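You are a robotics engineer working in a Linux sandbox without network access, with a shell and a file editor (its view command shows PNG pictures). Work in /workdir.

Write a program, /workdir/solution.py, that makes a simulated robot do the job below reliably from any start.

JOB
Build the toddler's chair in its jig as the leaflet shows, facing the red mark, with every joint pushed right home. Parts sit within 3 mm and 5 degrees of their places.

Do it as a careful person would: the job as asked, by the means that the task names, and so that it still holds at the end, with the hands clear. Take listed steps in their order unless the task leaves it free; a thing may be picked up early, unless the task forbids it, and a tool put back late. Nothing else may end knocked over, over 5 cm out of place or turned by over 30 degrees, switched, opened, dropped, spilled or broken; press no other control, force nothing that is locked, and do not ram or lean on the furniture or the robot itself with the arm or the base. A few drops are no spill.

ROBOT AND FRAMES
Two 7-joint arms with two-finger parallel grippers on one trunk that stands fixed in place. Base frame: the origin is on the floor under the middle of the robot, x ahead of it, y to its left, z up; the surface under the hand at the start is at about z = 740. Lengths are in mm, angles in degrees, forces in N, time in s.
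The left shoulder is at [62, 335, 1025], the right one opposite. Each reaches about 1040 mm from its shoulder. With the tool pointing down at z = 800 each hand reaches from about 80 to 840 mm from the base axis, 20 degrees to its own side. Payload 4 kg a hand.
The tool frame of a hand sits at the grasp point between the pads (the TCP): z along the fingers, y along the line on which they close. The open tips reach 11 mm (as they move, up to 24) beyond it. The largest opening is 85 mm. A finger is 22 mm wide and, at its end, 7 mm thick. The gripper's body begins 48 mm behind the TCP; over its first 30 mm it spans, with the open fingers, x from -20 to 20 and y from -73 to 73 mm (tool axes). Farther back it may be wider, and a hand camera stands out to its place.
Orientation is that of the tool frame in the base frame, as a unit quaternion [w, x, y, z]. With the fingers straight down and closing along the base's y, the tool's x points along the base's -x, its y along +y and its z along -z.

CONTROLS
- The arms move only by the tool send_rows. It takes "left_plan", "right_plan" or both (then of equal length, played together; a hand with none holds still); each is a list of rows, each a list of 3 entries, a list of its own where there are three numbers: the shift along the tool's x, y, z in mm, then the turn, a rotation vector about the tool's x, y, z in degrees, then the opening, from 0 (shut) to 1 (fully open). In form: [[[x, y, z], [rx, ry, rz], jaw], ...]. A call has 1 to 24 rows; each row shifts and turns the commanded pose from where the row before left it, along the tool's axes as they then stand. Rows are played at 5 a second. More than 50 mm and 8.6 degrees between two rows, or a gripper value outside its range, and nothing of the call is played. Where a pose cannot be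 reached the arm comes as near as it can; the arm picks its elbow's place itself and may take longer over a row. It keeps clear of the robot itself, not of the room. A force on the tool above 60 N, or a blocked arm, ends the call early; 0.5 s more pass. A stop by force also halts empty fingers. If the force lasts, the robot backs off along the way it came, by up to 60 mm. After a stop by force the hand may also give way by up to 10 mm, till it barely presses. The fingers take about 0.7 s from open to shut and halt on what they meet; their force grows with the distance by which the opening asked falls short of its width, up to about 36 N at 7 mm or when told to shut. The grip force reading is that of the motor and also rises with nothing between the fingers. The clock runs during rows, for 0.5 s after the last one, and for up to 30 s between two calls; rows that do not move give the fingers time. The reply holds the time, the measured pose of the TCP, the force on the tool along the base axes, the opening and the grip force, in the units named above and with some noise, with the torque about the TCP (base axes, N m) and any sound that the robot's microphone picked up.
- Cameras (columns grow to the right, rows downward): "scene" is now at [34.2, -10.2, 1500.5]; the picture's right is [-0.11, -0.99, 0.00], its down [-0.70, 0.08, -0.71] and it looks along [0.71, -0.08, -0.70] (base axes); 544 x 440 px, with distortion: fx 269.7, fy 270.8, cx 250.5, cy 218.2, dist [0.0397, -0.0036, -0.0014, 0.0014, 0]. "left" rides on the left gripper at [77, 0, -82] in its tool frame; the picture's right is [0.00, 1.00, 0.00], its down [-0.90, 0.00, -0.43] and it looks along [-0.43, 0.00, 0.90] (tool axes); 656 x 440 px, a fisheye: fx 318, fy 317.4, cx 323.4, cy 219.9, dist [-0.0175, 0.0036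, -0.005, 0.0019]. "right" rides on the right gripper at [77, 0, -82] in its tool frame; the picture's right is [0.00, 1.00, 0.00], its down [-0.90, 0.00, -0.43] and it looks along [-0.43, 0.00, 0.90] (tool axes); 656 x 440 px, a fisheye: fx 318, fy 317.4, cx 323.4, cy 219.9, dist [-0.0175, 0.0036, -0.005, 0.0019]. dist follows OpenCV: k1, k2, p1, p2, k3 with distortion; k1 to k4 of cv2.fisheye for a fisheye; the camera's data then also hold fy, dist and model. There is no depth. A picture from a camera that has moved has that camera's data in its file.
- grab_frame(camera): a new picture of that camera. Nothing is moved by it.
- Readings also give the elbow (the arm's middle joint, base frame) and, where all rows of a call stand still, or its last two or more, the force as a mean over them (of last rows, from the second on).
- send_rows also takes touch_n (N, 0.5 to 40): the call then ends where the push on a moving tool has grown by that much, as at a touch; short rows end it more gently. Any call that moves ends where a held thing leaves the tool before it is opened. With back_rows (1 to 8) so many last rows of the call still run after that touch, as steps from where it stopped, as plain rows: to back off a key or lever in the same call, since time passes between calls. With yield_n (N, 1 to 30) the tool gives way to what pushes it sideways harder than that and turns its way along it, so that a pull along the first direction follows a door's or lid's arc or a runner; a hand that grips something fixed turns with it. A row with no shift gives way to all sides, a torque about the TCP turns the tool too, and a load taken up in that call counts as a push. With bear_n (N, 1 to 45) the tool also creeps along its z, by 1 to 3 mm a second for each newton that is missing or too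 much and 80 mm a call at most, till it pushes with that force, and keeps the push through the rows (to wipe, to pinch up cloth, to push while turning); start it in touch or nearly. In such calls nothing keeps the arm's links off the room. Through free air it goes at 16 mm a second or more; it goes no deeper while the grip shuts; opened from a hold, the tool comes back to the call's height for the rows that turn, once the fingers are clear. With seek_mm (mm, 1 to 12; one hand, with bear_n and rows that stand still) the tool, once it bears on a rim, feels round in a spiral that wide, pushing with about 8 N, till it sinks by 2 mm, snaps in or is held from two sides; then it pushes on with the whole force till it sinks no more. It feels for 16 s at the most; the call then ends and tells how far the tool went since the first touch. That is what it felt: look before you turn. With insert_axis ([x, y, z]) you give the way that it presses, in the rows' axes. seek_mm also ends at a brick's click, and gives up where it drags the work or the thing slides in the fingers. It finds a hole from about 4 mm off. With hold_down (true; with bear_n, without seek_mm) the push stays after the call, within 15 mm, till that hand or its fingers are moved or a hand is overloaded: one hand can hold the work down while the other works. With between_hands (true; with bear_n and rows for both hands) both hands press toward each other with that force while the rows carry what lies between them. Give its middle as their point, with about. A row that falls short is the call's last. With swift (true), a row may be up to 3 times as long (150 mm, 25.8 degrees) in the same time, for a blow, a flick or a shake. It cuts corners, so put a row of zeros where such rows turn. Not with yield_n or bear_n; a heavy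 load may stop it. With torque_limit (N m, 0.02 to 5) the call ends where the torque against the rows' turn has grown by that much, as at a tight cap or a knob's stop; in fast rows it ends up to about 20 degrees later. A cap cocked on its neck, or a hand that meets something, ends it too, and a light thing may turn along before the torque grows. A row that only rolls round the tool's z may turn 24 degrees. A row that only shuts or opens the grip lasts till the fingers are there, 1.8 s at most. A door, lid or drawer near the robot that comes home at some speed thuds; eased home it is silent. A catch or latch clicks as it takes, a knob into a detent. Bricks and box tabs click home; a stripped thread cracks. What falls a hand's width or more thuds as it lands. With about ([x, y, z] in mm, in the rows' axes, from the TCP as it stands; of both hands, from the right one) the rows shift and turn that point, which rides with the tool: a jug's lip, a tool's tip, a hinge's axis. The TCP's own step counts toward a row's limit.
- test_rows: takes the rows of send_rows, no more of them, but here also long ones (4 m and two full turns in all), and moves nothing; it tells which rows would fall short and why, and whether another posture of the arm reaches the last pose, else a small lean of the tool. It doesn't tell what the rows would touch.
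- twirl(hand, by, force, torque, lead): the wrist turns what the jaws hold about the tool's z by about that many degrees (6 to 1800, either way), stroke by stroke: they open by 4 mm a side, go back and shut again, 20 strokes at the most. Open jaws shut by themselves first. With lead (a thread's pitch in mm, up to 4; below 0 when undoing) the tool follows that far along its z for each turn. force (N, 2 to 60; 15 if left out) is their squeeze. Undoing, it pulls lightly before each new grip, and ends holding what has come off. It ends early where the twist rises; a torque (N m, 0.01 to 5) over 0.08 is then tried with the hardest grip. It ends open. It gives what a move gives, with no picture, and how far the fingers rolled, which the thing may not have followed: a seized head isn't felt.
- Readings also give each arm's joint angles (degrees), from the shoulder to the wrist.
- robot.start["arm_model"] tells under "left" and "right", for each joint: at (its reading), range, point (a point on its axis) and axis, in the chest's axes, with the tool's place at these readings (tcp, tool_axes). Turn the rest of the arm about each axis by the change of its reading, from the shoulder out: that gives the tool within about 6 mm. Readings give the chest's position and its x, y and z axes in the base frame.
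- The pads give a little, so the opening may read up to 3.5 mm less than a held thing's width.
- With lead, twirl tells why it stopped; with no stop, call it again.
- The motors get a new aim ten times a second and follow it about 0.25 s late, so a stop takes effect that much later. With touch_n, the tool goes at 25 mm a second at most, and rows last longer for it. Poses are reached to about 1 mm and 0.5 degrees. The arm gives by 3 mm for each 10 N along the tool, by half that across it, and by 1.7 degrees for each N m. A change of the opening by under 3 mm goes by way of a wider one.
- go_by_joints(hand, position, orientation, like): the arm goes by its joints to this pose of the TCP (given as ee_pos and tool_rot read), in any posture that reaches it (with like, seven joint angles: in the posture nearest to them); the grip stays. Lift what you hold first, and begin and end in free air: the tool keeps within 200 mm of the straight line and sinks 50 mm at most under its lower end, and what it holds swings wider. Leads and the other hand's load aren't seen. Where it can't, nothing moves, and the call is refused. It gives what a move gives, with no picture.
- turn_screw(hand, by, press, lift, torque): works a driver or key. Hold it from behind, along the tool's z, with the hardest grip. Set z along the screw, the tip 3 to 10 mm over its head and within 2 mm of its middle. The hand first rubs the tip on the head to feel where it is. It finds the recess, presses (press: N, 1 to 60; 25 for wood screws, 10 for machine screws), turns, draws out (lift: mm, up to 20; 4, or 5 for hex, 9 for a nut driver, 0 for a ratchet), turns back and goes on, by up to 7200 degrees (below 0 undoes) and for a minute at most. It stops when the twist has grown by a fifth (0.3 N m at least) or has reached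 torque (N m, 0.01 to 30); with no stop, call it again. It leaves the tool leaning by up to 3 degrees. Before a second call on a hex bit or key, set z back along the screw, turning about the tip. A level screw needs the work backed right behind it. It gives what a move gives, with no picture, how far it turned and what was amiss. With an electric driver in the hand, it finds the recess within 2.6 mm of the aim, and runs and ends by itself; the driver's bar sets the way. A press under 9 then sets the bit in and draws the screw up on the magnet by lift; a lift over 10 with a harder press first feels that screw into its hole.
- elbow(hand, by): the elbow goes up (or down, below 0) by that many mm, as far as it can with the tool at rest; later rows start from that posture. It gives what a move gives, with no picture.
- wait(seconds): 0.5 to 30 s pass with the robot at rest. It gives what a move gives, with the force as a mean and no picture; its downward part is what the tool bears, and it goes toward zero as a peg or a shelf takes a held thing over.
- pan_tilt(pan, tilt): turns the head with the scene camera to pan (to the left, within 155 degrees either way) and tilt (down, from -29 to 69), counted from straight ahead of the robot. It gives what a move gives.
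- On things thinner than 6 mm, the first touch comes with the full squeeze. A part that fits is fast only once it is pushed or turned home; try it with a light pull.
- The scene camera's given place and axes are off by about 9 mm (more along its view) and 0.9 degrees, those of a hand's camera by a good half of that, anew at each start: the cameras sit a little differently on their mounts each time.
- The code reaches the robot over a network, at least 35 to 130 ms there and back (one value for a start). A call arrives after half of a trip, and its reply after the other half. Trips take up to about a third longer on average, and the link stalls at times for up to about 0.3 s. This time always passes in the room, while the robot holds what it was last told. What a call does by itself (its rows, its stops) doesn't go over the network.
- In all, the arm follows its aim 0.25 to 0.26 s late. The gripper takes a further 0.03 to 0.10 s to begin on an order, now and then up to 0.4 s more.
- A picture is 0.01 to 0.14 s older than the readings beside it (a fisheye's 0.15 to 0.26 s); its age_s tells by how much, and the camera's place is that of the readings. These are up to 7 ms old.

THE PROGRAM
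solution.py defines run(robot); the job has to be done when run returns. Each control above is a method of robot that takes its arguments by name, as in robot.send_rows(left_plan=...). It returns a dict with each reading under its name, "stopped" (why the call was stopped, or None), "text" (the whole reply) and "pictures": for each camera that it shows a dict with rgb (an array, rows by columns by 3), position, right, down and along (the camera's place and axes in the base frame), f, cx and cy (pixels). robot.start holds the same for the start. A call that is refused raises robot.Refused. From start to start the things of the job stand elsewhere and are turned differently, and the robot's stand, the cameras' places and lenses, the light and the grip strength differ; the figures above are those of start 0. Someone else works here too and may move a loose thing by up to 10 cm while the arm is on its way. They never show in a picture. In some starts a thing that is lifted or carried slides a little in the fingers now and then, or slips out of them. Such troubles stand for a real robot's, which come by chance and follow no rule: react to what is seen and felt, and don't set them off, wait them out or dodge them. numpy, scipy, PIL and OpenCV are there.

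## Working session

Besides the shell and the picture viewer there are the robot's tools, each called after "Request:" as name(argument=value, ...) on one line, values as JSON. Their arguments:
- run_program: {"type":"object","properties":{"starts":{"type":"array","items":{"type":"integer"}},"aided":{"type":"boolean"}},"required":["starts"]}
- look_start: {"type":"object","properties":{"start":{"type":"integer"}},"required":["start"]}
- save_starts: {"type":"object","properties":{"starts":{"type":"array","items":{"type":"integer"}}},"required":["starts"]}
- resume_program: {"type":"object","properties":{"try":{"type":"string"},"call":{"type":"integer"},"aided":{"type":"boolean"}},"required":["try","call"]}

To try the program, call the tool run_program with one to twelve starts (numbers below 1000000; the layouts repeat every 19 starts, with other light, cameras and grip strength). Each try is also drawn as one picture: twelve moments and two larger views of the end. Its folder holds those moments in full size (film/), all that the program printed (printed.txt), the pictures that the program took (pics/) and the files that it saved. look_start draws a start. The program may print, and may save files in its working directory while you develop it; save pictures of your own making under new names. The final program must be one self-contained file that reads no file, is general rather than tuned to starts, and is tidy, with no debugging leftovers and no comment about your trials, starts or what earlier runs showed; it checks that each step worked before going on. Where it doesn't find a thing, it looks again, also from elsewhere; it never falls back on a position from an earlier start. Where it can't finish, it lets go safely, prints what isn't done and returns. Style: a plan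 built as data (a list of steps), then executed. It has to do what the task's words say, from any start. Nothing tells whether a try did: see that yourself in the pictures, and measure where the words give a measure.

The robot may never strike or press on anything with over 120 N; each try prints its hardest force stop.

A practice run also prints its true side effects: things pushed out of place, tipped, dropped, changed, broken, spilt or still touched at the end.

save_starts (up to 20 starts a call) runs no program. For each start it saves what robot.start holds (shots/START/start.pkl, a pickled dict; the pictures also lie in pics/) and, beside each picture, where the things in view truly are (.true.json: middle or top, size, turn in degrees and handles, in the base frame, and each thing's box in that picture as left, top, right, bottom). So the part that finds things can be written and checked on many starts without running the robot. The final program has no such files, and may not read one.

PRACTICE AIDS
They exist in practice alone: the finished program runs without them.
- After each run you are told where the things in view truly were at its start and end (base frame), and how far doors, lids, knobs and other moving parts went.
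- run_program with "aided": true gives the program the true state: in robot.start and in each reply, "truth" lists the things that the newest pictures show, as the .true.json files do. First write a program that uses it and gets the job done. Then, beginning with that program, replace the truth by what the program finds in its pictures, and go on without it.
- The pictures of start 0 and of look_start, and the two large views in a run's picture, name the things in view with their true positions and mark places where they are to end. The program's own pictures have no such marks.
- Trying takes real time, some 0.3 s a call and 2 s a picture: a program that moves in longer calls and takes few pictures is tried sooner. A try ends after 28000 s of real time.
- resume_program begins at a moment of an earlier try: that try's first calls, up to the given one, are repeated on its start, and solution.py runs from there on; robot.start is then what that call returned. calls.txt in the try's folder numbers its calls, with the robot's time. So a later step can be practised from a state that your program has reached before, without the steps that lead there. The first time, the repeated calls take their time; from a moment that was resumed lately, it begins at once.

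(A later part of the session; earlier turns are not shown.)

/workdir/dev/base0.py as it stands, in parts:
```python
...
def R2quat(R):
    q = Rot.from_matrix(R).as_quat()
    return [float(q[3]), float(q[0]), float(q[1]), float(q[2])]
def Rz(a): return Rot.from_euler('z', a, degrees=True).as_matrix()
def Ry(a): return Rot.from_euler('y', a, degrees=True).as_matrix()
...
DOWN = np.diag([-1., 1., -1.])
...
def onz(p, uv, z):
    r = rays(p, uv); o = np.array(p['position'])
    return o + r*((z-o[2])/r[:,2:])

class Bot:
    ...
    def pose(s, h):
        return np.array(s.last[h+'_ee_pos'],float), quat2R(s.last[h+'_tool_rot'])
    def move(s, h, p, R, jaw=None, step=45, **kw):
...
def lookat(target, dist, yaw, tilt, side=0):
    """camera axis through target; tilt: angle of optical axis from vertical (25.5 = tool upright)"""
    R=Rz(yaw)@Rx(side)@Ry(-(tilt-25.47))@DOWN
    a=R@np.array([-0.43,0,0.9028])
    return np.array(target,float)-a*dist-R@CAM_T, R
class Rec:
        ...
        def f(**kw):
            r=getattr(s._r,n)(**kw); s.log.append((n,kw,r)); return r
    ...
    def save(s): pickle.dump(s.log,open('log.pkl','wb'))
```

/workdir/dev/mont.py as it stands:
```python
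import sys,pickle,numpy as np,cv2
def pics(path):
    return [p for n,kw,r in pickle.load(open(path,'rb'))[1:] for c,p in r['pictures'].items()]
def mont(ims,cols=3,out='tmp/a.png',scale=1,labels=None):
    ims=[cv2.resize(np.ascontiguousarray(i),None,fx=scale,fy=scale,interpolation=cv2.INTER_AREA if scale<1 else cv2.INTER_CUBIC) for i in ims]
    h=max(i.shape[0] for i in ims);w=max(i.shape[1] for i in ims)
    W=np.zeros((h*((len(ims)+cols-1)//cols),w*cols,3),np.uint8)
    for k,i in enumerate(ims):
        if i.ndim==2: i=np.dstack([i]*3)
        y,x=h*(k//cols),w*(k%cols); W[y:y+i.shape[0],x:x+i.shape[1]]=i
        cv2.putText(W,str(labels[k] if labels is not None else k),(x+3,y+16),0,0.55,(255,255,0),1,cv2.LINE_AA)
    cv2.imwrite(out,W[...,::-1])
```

View /workdir/tmp/a.png

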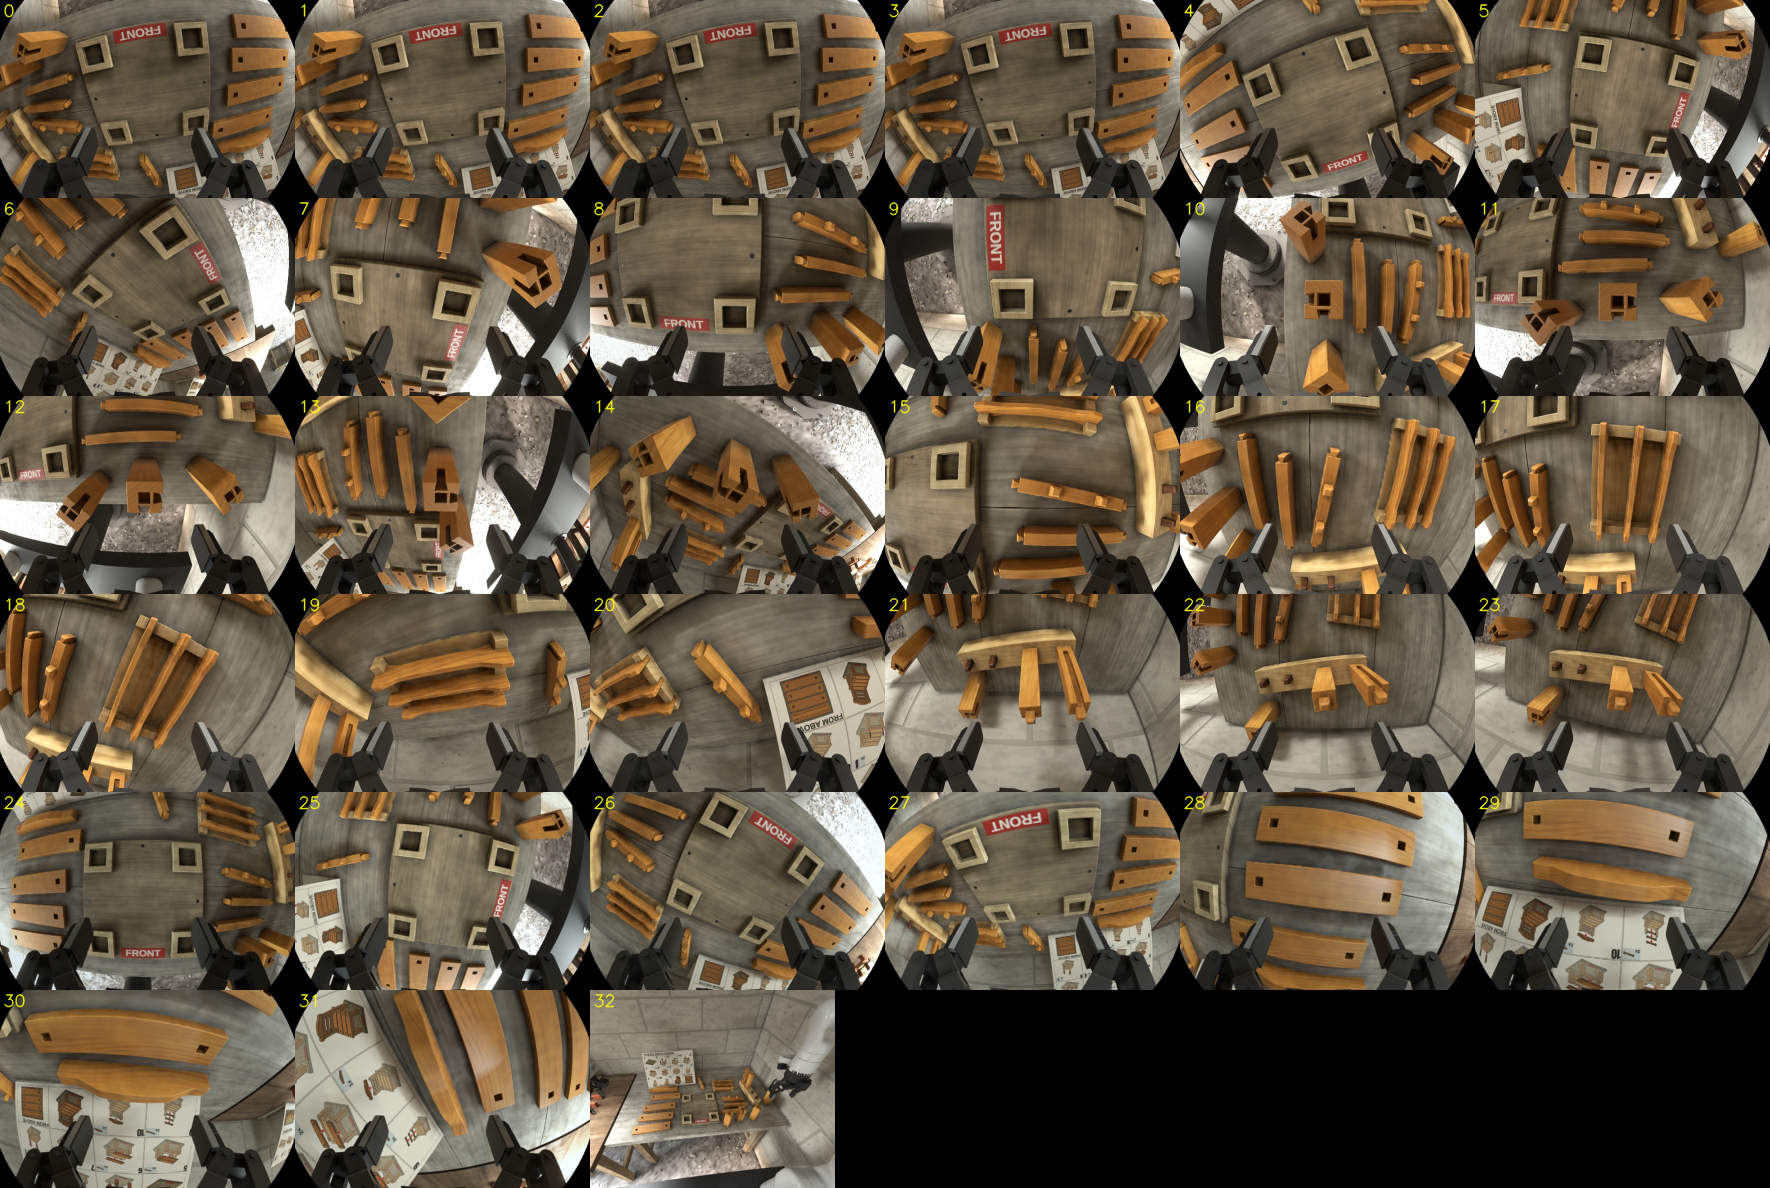

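```bash
cd /workdir; cat > dev/cam0.py <<'EOF'
import numpy as np, cv2
from scipy.spatial.transform import Rotation as Rot
class Cam:
    def __init__(s,p,x=np.zeros(6)):
        s.p=p; R=np.array([p['right'],p['down'],p['along']]).T
        u,_,vt=np.linalg.svd(R);R=u@vt
        s.o=np.array(p['position'])+R@x[:3]; s.R=R@Rot.from_rotvec(np.radians(x[3:6])).as_matrix()
        e=np.zeros(5); e[:len(x)-6]=x[6:]
        s.f=np.array([p['f']+e[0],p['fy']+e[0]+e[4]]); s.c=np.array([p['cx']+e[1],p['cy']+e[2]]); s.k=np.array(p['dist'],float).copy(); s.k[0]+=e[3]; s.rgb=p['rgb']
    def proj(s,X):
        c=(np.asarray(X,float)-s.o)@s.R; r=np.hypot(c[...,0],c[...,1])+1e-9; t=np.arctan2(r,c[...,2]); t2=t*t;k=s.k
        d=t*(1+t2*(k[0]+t2*(k[1]+t2*(k[2]+t2*k[3]))))
        return c[...,:2]*(d/r)[...,None]*s.f+s.c
    def ray(s,uv):
        n=(np.asarray(uv,float)-s.c)/s.f; d=np.linalg.norm(n,axis=-1)+1e-9; t=d.copy();k=s.k
        for i in range(6): t2=t*t; t=d/(1+t2*(k[0]+t2*(k[1]+t2*(k[2]+t2*k[3]))))
        return np.concatenate([n*(np.sin(t)/d)[...,None],np.cos(t)[...,None]],-1)@s.R.T
    def ortho(s,o,ex,ey,w,h,res):
        u,v=np.meshgrid((np.arange(int(w*res))/res-w/2),(np.arange(int(h*res))/res-h/2))
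        X=np.array(o,float)+u[...,None]*np.array(ex,float)+v[...,None]*np.array(ey,float)
        m=s.proj(X).astype(np.float32)
        return cv2.remap(s.rgb,m,None,cv2.INTER_CUBIC),m
def grid(im,res,step=5,big=10):
    im=im.copy();h,w=im.shape[:2]
    for a in range(-300,301,step):
        x=int(round(w/2+a*res));y=int(round(h/2+a*res))
        if a%big==0:
            if 0<=x<w: cv2.putText(im,str(a),(x-8,h-4),0,0.35,(255,255,255),1,cv2.LINE_AA)
            if 0<=y<h: cv2.putText(im,str(a),(w-26,y+4),0,0.35,(255,255,255),1,cv2.LINE_AA)
        for b in range(-300,301,step):
            yy=int(round(h/2+b*res))
            if 0<=x<w and 0<=yy<h: cv2.circle(im,(x,yy),1 if a%big==0 and b%big==0 else 0,(0,255,255),-1)
    return im
EOF
cat > dev/ba0.py <<'EOF'
exec(open('dev/mont.py').read());exec(open('dev/cam0.py').read())
from scipy.optimize import least_squares
P=pics('runs/004_start0/log.pkl')
sift=cv2.SIFT_create(3000,contrastThreshold=0.015)
out={}
for name,ids in (('right',[0]+list(range(4,24))),('left',list(range(24,32)))):
    F={}
    for i in ids:
        c=Cam(P[i]); im,m=c.ortho([650,-50,750],[1,0,0],[0,-1,0],700,1100,1.3)
        mask=((m[...,0]>40)&(m[...,0]<610)&(m[...,1]>5)&(m[...,1]<275)|((m[...,0]>220)&(m[...,0]<420)&(m[...,1]>5)&(m[...,1]<420))).astype(np.uint8)
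        k,d=sift.detectAndCompute(cv2.cvtColor(im,cv2.COLOR_RGB2GRAY),mask)
        pt=np.array([q.pt for q in k],np.float32)-0.25
        X=np.array([650,-50,750.])+np.c_[pt[:,0]/1.3-350,-(pt[:,1]/1.3-550),0*pt[:,0]]
        F[i]=(c.proj(X),d,pt)
    M=[]
    for a in ids:
        for b in ids:
            if a<b:
                m=[x for x,y in cv2.BFMatcher().knnMatch(F[a][1],F[b][1],k=2) if x.distance<0.7*y.distance and np.linalg.norm(F[a][2][x.queryIdx]-F[b][2][x.trainIdx])<30]
                if len(m)>5: M.append((a,b,F[a][0][[x.queryIdx for x in m]],F[b][0][[x.trainIdx for x in m]]))
    def res(x,pts=False):
        C={i:Cam(P[i],x) for i in ids};r=[];Q=[]
        for a,b,u,v in M:
            ra,rb=C[a].ray(u),C[b].ray(v);t=C[b].o-C[a].o;t/=np.linalg.norm(t)
            na,nb=np.cross(t,ra),np.cross(t,rb)
            r.append(318*(na*rb).sum(1)/np.sqrt((na**2).sum(1)+(nb**2).sum(1)))
            if pts:
                n=np.cross(ra,rb); s=(np.cross(C[b].o-C[a].o,rb)*n).sum(1)/(n*n).sum(1); Q.append((C[a].o+ra*s[:,None])[np.linalg.norm(n,axis=1)>0.3])
        return np.concatenate(Q if pts else r)
    for n in (6,11):
        s=least_squares(res,np.zeros(n),loss='soft_l1',f_scale=1); s=least_squares(res,s.x,loss='cauchy',f_scale=0.3)
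        Q=res(s.x,True); h,e=np.histogram(Q[:,2],np.arange(730,780,1.)+.5)
        print(name,np.round(s.x,3),len(s.fun),np.median(abs(s.fun)),[(int(a+.5),int(b)) for a,b in zip(e,h) if b>h.max()/6])
        out[name,n]=s.x
pickle.dump(out,open('tmp/cal0.pkl','wb'))
EOF
python3 dev/ba0.py
```

```text
right [ 0.148 -2.031 -2.432  0.481  0.407 -0.309] 4252 0.19269352530203834 [(739, 143), (740, 198), (757, 366), (758, 771), (759, 172)]
right [ 6.000e-02 -2.257e+00 -2.806e+00  5.000e-01  4.100e-01 -3.070e-01
  7.690e-01 -8.000e-02 -3.300e-01 -2.000e-03  4.400e-02] 4252 0.18264733851836165 [(739, 146), (740, 206), (757, 416), (758, 778)]
left [ 4.455 -0.966  4.12  -0.964 -0.254  0.452] 713 0.18374082909371361 [(740, 26), (756, 26), (758, 113), (759, 142), (760, 32), (772, 24)]
left [ 4.304e+00 -1.175e+00  3.620e+00 -1.198e+00 -3.620e-01  4.300e-01
  1.031e+00 -7.370e-01  1.059e+00 -3.000e-03  7.900e-02] 713 0.17932076691490662 [(740, 28), (758, 112), (759, 153), (772, 27)]
```

```bash
cd /workdir; cat > dev/m0.py <<'EOF'
exec(open('dev/mont.py').read());exec(open('dev/cam0.py').read())
P=pics('runs/004_start0/log.pkl'); cal=pickle.load(open('tmp/cal0.pkl','rb'))
C=[Cam(p,cal['right' if i<24 else 'left',6]) for i,p in enumerate(P[:32])]
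def ax(y): a=np.radians(y); return np.array([np.cos(a),np.sin(a),0]),np.array([-np.sin(a),np.cos(a),0])
def top(i,o,yaw,w,h,res,**k):
    ex,ey=ax(yaw); return grid(C[i].ortho(o,ex,-ey,w,h,res)[0],res,**k)
def side(i,o,yaw,off,w,h,res,**k):
    ex,ey=ax(yaw); return grid(C[i].ortho(np.array(o)+ey*off,ex,[0,0,-1],w,h,res)[0],res,**k)
EOF
python3 -c "
exec(open('dev/m0.py').read())
mont([top(10,[459,-314,870],180,56,56,9),top(11,[459,-314,870],180,56,56,9),top(12,[459,-314,870],180,56,56,9),side(13,[459,-314,850],180,19,56,56,9),top(9,[512,-140,772],0,84,84,6),top(7,[512,-140,772],0,84,84,6)],3)"
```

```text
(no output)
```

View /workdir/tmp/a.png

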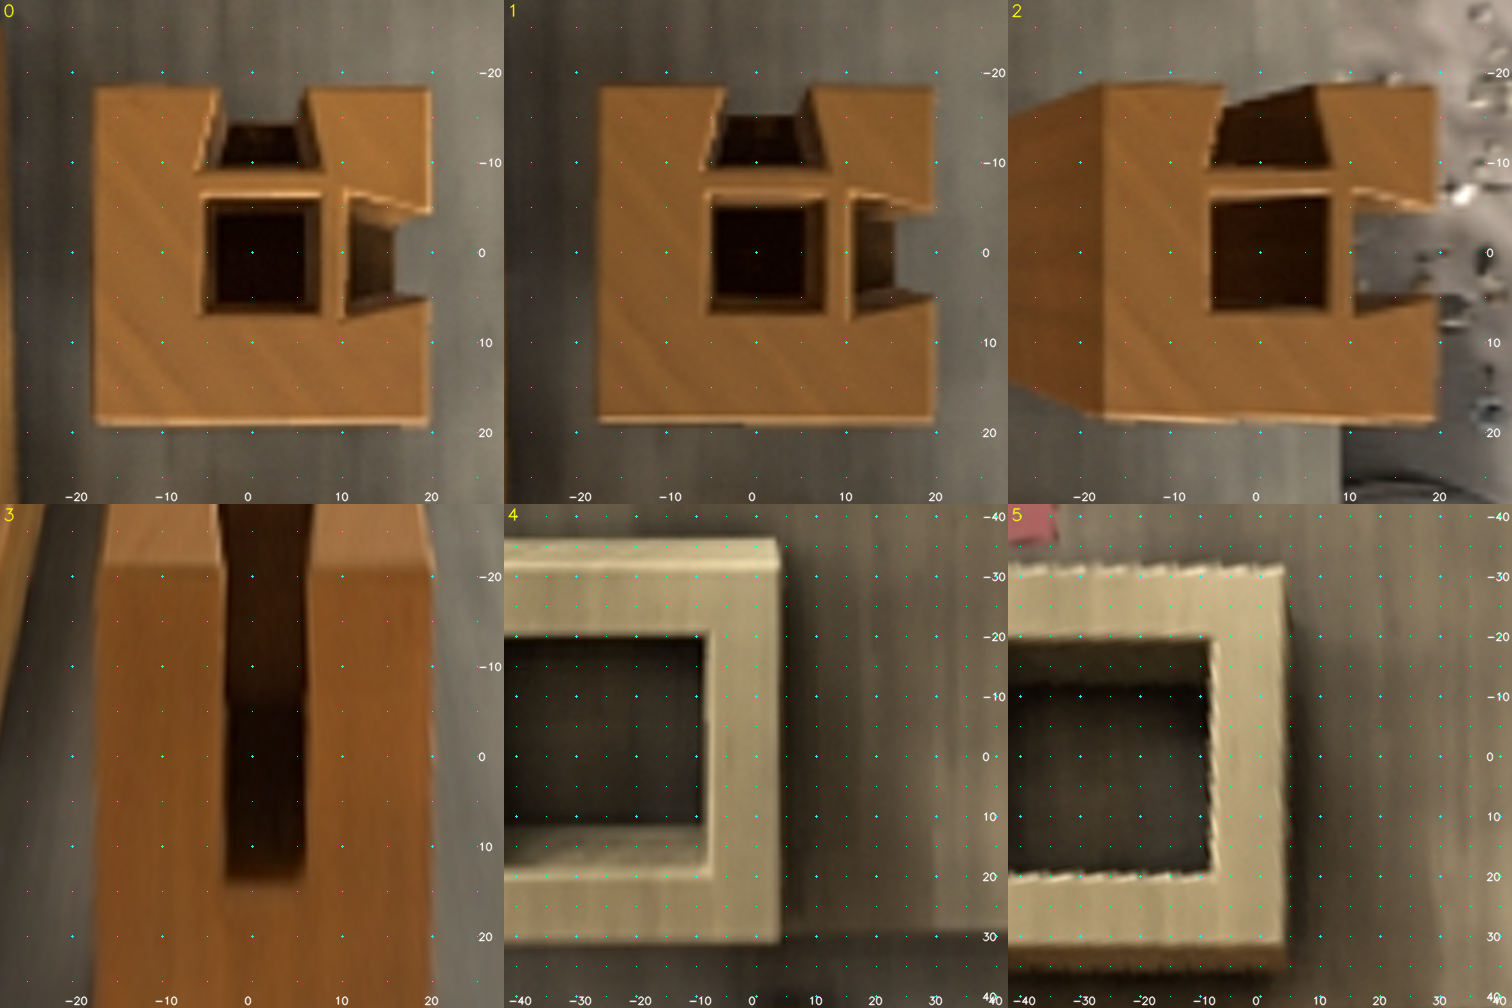

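```bash
cd /workdir; python3 -c "
exec(open('dev/m0.py').read())
mont([top(15,[634,-318,774],-100,190,36,8),top(16,[634,-318,790],-100,190,36,8),side(16,[575,-325,757],-93,9,190,44,8),side(20,[856,-79,765],13,-9,190,60,8)[:440],top(28,[623,260,756],-88,253,70,6)],1)"
```

```text
(no output)
```

View /workdir/tmp/a.png

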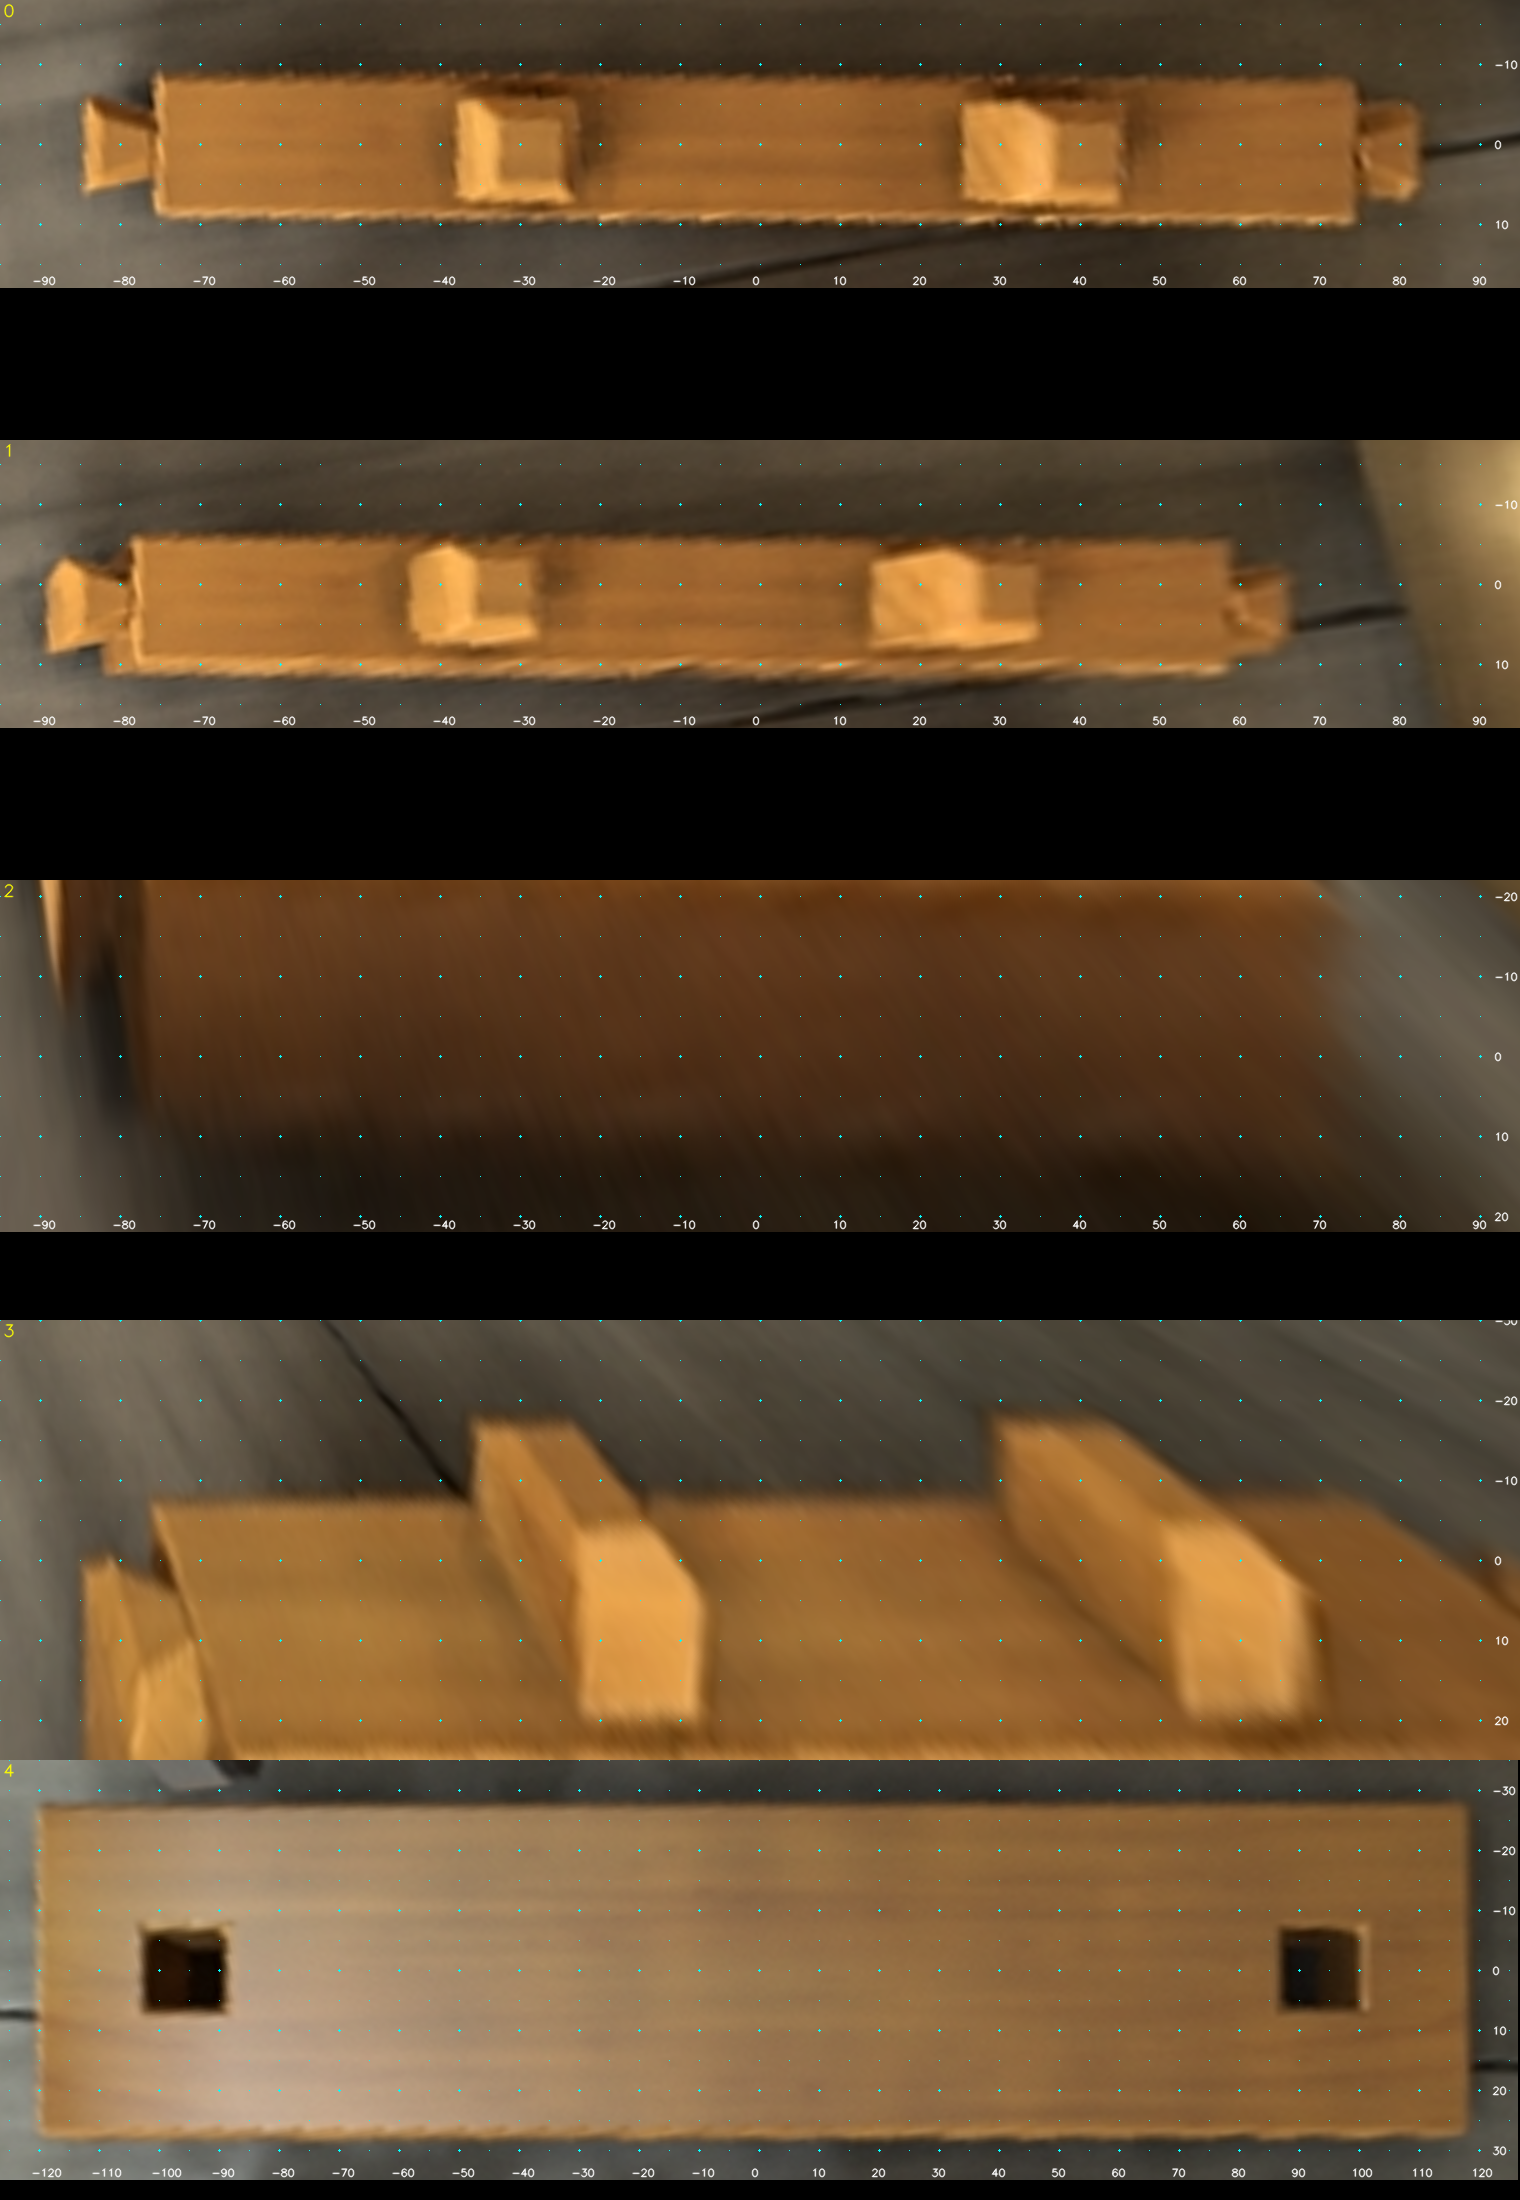

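```bash
cd /workdir; python3 -c "
exec(open('dev/m0.py').read())
k=dict(step=10,big=20)
mont([top(4,[580,-45,772],0,300,300,1.7,step=20,big=40),top(4,[580,-45,758],0,300,300,1.7,step=20,big=40),top(17,[790,-270,780],0,220,220,2.3,**k),top(18,[790,-270,780],0,220,220,2.3,**k),top(22,[724,-466,927],-83,56,56,9),top(21,[690,-470,790],7,300,300,1.7,step=20,big=40)],3)"
```

```text
(no output)
```

View /workdir/tmp/a.png

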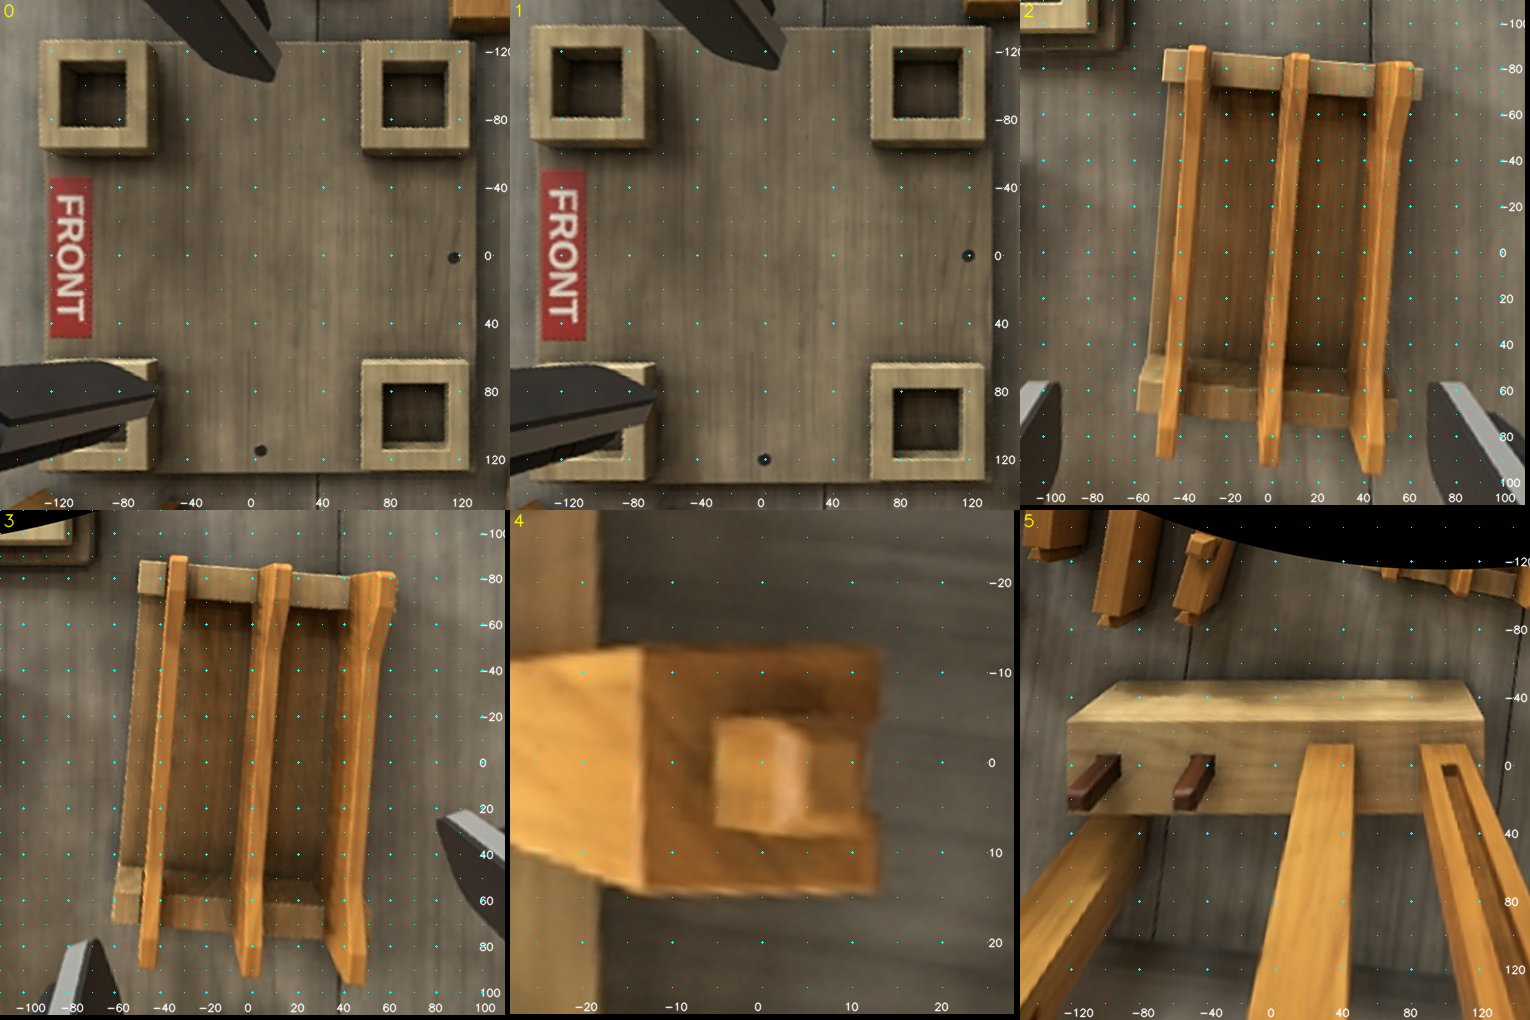

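```bash
cd /workdir; cat >> dev/base0.py <<'EOF'
LIM=np.array([175,126,175,145,175,117,175.])
def ik(h,p,R,sw=0):
    s=1 if h=='left' else -1
    S=np.array([60,330*s,1024.8]);W=np.array(p)-309.5*R[:,2];d=W-S;L=np.linalg.norm(d);a,b=420.8,314.3
    if L>a+b-0.5: return None
    u=d/L;up=np.array([0,0,1.])-u*u[2];up/=np.linalg.norm(up);sd=np.cross(up,u)*s
    c=(a*a+L*L-b*b)/(2*L);E=u*c+np.sqrt(a*a-c*c)*(up*np.cos(np.radians(sw))+sd*np.sin(np.radians(sw)))
    t1=np.degrees(np.arctan2(E[1],E[0]));t2=np.degrees(np.arccos(E[2]/a))
    if abs(t1)>90: t1-=180*np.sign(t1);t2=-t2
    M=Rz(t1)@Ry(t2);f=M.T@(d-E)/b;t3=np.degrees(np.arctan2(f[1],f[0]));t4=np.degrees(np.arccos(f[2]))
    M=(M@Rz(t3)@Ry(t4)).T@R@Rz(180)
    t5,t6,t7=Rot.from_matrix(M).as_euler('ZYZ',degrees=True)
    return np.array([-s*t1,t2,s*t3,t4,s*t5,t6,s*t7])
EOF
python3 -c "
exec(open('dev/base0.py').read())
np.set_printoptions(precision=1,suppress=True)
print(ik('left',[500,200,1050],Rz(180)@DOWN),ik('left',[452,84,1068.5],DOWN,10),ik('right',[463.3,-422.5,1018],DOWN,-20))
"
cat dev/base0.py > solution.py; cat >> solution.py <<'EOF'
def run(robot):
    robot=Rec(robot)
    try: go(robot)
    finally: robot.save()
def go(robot):
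    b=Bot(robot)
    def snap(h):
        b.last=robot.wait(seconds=0.5)
        robot.grab_frame(camera=h)
    def jgo(h,p,R,sw=0):
        q=ik(h,p,R,sw)
        try:
            t=b.last['time_s']
            b.last=robot.go_by_joints(hand=h,position=[float(x) for x in p],orientation=R2quat(R),like=q.tolist())
            print('jgo',round(b.last['time_s']-t,1),np.round(b.last[h+'_ee_pos']-np.array(p),1),np.round(q),np.round(b.last[h+'_joint angles']-q),b.last['stopped'])
        except robot.Refused as e: print('refused',e)
    def rel(h,d,jaw=None,**kw):
        p,R=b.pose(h); return b.move(h,p+d,R,jaw,**kw)
    def grip(h,j):
        b.jaw[h]=j; b.last=robot.send_rows(**{h+'_plan':[[[0,0,0],[0,0,0],j]]*2}); print('grip',j,b.last[h+'_opening'],b.last[h+'_gripper_force'])
    h='right'; T=np.array([600,-130,1080.])
    def side(dz=0,dist=260,tilt=90): jgo('left',*lookat(T+[0,0,dz],dist,-90,tilt))
    jgo('right',T,Rz(90)@DOWN)
    side(30)
    for j in (1,0.6,0.3,0):
        grip(h,j); snap('left'); snap('right')
    jgo('right',T,Rz(180)@DOWN); grip(h,0.5); snap('left')
    def show(p,yaw,up,dz,j,dist=260):
        R=Rz(yaw)@DOWN; p=np.array(p,float)
        jgo(h,p+[0,0,up],R); grip(h,j); b.move(h,p+[0,0,40],R,step=25); snap(h); b.move(h,p,R,step=10); grip(h,0); snap(h); p1,R1=b.pose(h)
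        b.move(h,p+[0,0,60],R,step=10); b.move(h,p+[0,0,up],R); snap(h)
        jgo(h,T,Rz(180)@DOWN); side(dz,dist); snap('left'); jgo(h,T,Rz(110)@DOWN); snap('left')
        jgo(h,p+[0,0,up],R); b.move(h,p1+[0,0,60],R1,step=20); b.last=robot.wait(seconds=0.5); r=b.move(h,p1,R1,step=10,touch_n=10); print(r['right_ee_pos']-p1); grip(h,j); b.move(h,p+[0,0,up],R)
    show([634,-318,772],80,230,-5,0.5,230)
    show([746,-267,775],87,200,-5,0.4,230)
    show([595,-482,822],97,220,-20,0.5,170)
    show([724,-466,915],97,90,-70,0.7,230)
    jgo(h,[450,-300,1050],Rz(180)@DOWN)
    # motion noise
    p0,R0=b.pose(h);c=np.zeros(3)
    for d in [0]*4+[0.2]*6+[-1]*6+[5,-5]*3+[30,-30]*3:
        robot.send_rows(right_plan=[[[0,0,d],[0,0,0],b.jaw[h]]]);r=robot.wait(seconds=0.5);c+=R0[:,2]*d
        print(d,np.round(r['right_ee_pos']-p0-c,1),end='; ')
    h='left'; T=np.array([600,100,1080.]); R=Rz(90)@Ry(-20)@DOWN
    jgo(h,[600,300,1000],Rz(90)@DOWN); snap(h)
    jgo(h,[760,260,900],Rz(90)@DOWN); snap(h)
EOF
```

```text
[ 16.5  20.9   0.   79.8  -0.   79.3 -16.5] [ 18.1  22.  -21.6  76.2   8.   83.3 140.8] [  22.1   21.4   49.2   92.8  -16.7   73.5 -150.1]
```

Request:
run_program(starts=[0], aided=true)

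```text
start 0: the program crashed; ended at 76 s after 52 calls; force stops 0; side effects: none; picture: runs/005_start0/film.png
truly, at the start (base frame, mm): slotted leg middle [433.0, -223.0, 805.0], turned -44.0 degrees; slotted leg middle [459.0, -314.0, 805.0], turned 180.0 degrees; slotted leg middle [461.0, -416.0, 805.0], turned -139.0 degrees; slotted leg middle [581.0, -570.0, 805.0], turned -89.0 degrees; plain rail middle [520.0, -289.0, 757.0], turned 91.0 degrees; plain rail middle [575.0, -325.0, 757.0], turned -93.0 degrees; pinned rail middle [856.0, -79.0, 765.0], turned 13.0 degrees; pinned rail middle [634.0, -318.0, 765.0], turned -100.0 degrees; seat board middle [454.0, 283.0, 748.0], turned -87.0 degrees; seat board middle [539.0, 269.0, 748.0], turned -90.0 degrees; seat board middle [623.0, 260.0, 748.0], turned -88.0 degrees; seat board middle [728.0, 226.0, 748.0], turned -90.0 degrees; square peg middle [595.0, -482.0, 793.0], turned -83.0 degrees; square peg middle [650.0, -476.0, 793.0], turned -83.0 degrees; grooved post middle [724.0, -466.0, 844.0], turned -83.0 degrees; grooved post middle [788.0, -458.0, 844.0], turned 97.0 degrees
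truly, at the end (base frame, mm): slotted leg middle [433.0, -223.0, 805.0], turned -44.0 degrees; slotted leg middle [459.0, -314.0, 805.0], turned 180.0 degrees; slotted leg middle [461.0, -416.0, 805.0], turned -139.0 degrees; slotted leg middle [581.0, -570.0, 805.0], turned -89.0 degrees; plain rail middle [520.0, -289.0, 757.0], turned 91.0 degrees; plain rail middle [575.0, -325.0, 757.0], turned -93.0 degrees; pinned rail middle [856.0, -79.0, 765.0], turned 13.0 degrees; pinned rail middle [636.0, -314.0, 765.0], turned -98.0 degrees; seat board middle [454.0, 283.0, 748.0], turned -87.0 degrees; seat board middle [539.0, 269.0, 748.0], turned -90.0 degrees; seat board middle [623.0, 260.0, 748.0], turned -88.0 degrees; seat board middle [728.0, 226.0, 748.0], turned -90.0 degrees; square peg middle [595.0, -482.0, 793.0], turned -83.0 degrees; square peg middle [650.0, -476.0, 793.0], turned -83.0 degrees; grooved post middle [724.0, -466.0, 844.0], turned -83.0 degrees; grooved post middle [788.0, -458.0, 844.0], turned 97.0 degrees
jgo 3.1 [ 0.8  0.  -0.7] [  20.   39.    0.   44.   -0.   97. -110.] [ 0.  0.  1. -0. -1.  0.  1.] None
jgo 11.7 [0.  0.6 0. ] [  3.  35.  -0.  72. -66.  80. -76.] [-0.  0. -0.  0.  0. -0.  0.] None
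grip 1 85.3 0.1
grip 0.6 51.2 0.1
grip 0.3 25.0 0.1
grip 0 0.0 27.3
jgo 5.6 [-0.2  0.  -0.6] [ 20.  39.   0.  44.  -0.  97. -20.] [-0.  0. -1. -0.  1.  0.  0.] None
grip 0.5 42.6 0.1
jgo 5.0 [-0.2 -0.1 -0.4] [   1.   39.    0.   59.   -0.   82. -101.] [ 1. -0.  3.  0. -2.  0.  1.] None
grip 0.5 42.6 0.1
grip 0 18.0 35.5
jgo 2.3 [  34.  -150.7  -65.8] [ 20.  39.   0.  44.  -0.  97. -20.] [-15.  -0.   1.  12.  -1. -12. -65.] stopped (right hand): the held thing left the tool; the commanded pose is now the measured one
jgo 1.1 [ 0.1  0.  -0.3] [  6.  37.   0.  75. -68.  75. -72.] [-1.  0. -2.  0.  1. -1.  0.] None
jgo 1.7 [0.  0.6 0.7] [ 20.  39.   0.  44.  -0.  97. -90.] [-0. -0. -1.  0.  1. -0. -0.] None
jgo 2.0 [ 0.  -0.5 -0.3] [   1.   39.    0.   59.   -0.   82. -101.] [ 1.  0.  1. -0. -1.  0.  1.] None
STOP stopped in row 6 (right hand): the force on the tool changed by as much as was asked; the commanded pose now lies on the row's line, as far along as the tool got
[ 0.8  1.5 24.5]
grip 0.5 42.7 0.0
Traceback (most recent call last):
  File "solution.py", line 72, in run
    try: go(robot)
         ~~^^^^^^^
  File "solution.py", line 104, in go
    show([746,-267,775],87,200,-5,0.4,230)
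    ~~~~^^^^^^^^^^^^^^^^^^^^^^^^^^^^^^^^^^
  File "solution.py", line 99, in show
    jgo(h,p+[0,0,up],R); grip(h,j); b.move(h,p+[0,0,40],R,step=25); snap(h); b.move(h,p,R,step=10); grip(h,0); snap(h); p1,R1=b.pose(h)
    ~~~^^^^^^^^^^^^^^^^
  File "solution.py", line 83, in jgo
    b.last=robot.go_by_joints(hand=h,position=[float(x) for x in p],orientation=R2quat(R),like=q.tolist())
                                                                                               ^^^^^^^^
AttributeError: 'NoneType' object has no attribute 'tolist'
```

```bash
cd /workdir; python3 -c "
exec(open('dev/mont.py').read())
L=pickle.load(open('runs/005_start0/log.pkl','rb'))
for i,(n,kw,r) in enumerate(L):
    if i>27 and 'time_s' in r: print(i,n,r['time_s'],r['right_ee_pos'],r['right_ft_force'],r['right_torque'],r['right_opening'],r['right_gripper_force'],{k:v for k,v in r.items() if k not in L[0][2] and 'allow' not in k})
P=pics('runs/005_start0/log.pkl'); mont([p['rgb'] for p in P[:12]],4,scale=0.6)"
```

```text
28 send_rows 44.5 [633.8, -317.9, 1001.7] [0.4, 0.6, 0.4] [0.01, 0.02, 0.0] 42.6 0.1 {'left_mean force': [-0.04, 0.14, 0.44], 'right_mean force': [0.02, 0.01, 0.13]}
29 send_rows 46.8 [633.0, -316.8, 811.8] [0.5, -0.6, 0.4] [-0.02, -0.02, 0.03] 42.6 0.0 {}
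30 wait 47.9 [632.9, -317.0, 812.0] [0.7, -0.4, -1.0] [-0.01, -0.01, -0.03] 42.6 0.1 {'left_mean force': [0.12, -0.06, -0.13], 'right_mean force': [0.09, 0.15, -0.18]}
32 send_rows 49.7 [635.2, -319.2, 772.1] [-0.9, -0.1, 0.2] [0.0, 0.02, -0.01] 42.6 0.1 {}
33 send_rows 51.1 [635.7, -319.3, 773.2] [0.8, -0.1, 1.7] [0.0, -0.03, -0.03] 18.0 35.5 {'left_mean force': [0.23, 0.03, 0.0], 'right_mean force': [0.24, 0.1, 1.16]}
34 wait 52.2 [635.7, -319.3, 773.2] [1.5, 0.2, 2.9] [0.05, -0.08, 0.02] 18.0 36.0 {'left_mean force': [0.08, -0.1, -0.13], 'right_mean force': [0.6, 0.21, 2.16]}
36 send_rows 54.2 [633.4, -316.5, 832.2] [-0.4, -0.7, -1.6] [-0.01, 0.01, 0.02] 18.0 35.9 {}
37 send_rows 55.7 [633.6, -319.2, 999.7] [0.1, 0.3, -1.0] [0.0, 0.0, 0.01] 18.0 36.1 {}
38 wait 56.8 [633.9, -319.2, 999.4] [-0.6, 0.1, -0.1] [0.02, 0.01, -0.01] 18.0 36.0 {'left_mean force': [0.02, -0.07, 0.05], 'right_mean force': [-0.13, -0.15, -0.61]}
40 go_by_joints 59.1 [634.0, -280.7, 1014.2] [-0.3, 0.7, -0.8] [-0.06, 0.01, 0.0] 0.2 28.5 {'heard': 'thud', 'stopped (right hand)': 'the held thing left the tool; the commanded pose is now the measured one'}
41 go_by_joints 60.2 [633.9, -282.0, 1014.3] [0.8, -0.1, 0.8] [-0.01, 0.02, 0.02] 0.2 29.3 {}
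42 wait 61.3 [633.9, -281.9, 1014.2] [-0.2, 0.4, 0.3] [0.02, 0.0, 0.01] 0.2 28.7 {'left_mean force': [0.22, -0.49, -0.09], 'right_mean force': [0.15, -0.34, 0.02]}
44 go_by_joints 63.0 [600.0, -129.4, 1080.7] [-0.6, -0.2, 0.1] [-0.02, 0.01, -0.04] 0.2 29.4 {}
45 wait 64.1 [600.1, -129.9, 1079.8] [0.3, 0.1, 0.4] [-0.01, 0.05, 0.01] 0.2 28.8 {'left_mean force': [0.03, 0.11, 0.11], 'right_mean force': [-0.02, -0.22, -0.13]}
47 go_by_joints 66.1 [634.0, -318.5, 1001.7] [-0.5, 0.4, 0.1] [0.02, 0.0, -0.02] 0.2 28.8 {}
48 send_rows 68.5 [637.3, -318.8, 833.6] [-0.6, 0.1, 0.4] [-0.03, 0.01, 0.03] 0.2 28.7 {}
49 wait 69.7 [637.3, -318.9, 834.0] [-0.8, 0.0, 0.6] [0.02, 0.01, 0.01] 0.2 29.3 {'left_mean force': [0.01, -0.05, 0.02], 'right_mean force': [-0.12, -0.27, 0.03]}
50 send_rows 72.3 [636.5, -317.8, 797.7] [-0.2, -0.1, 0.5] [-0.03, -0.01, -0.01] 0.2 29.1 {'stopped in row 6 (right hand)': "the force on the tool changed by as much as was asked; the commanded pose now lies on the row's line, as far along as the tool got"}
51 send_rows 74.0 [636.5, -317.9, 797.6] [0.0, 0.4, 0.5] [0.0, -0.04, 0.01] 42.7 0.0 {'left_mean force': [-0.13, 0.09, 0.01], 'right_mean force': [0.25, 0.09, 0.13]}
52 send_rows 75.7 [634.6, -318.4, 1001.4] [0.2, -0.3, 0.5] [0.06, 0.0, -0.04] 42.7 0.1 {}
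```

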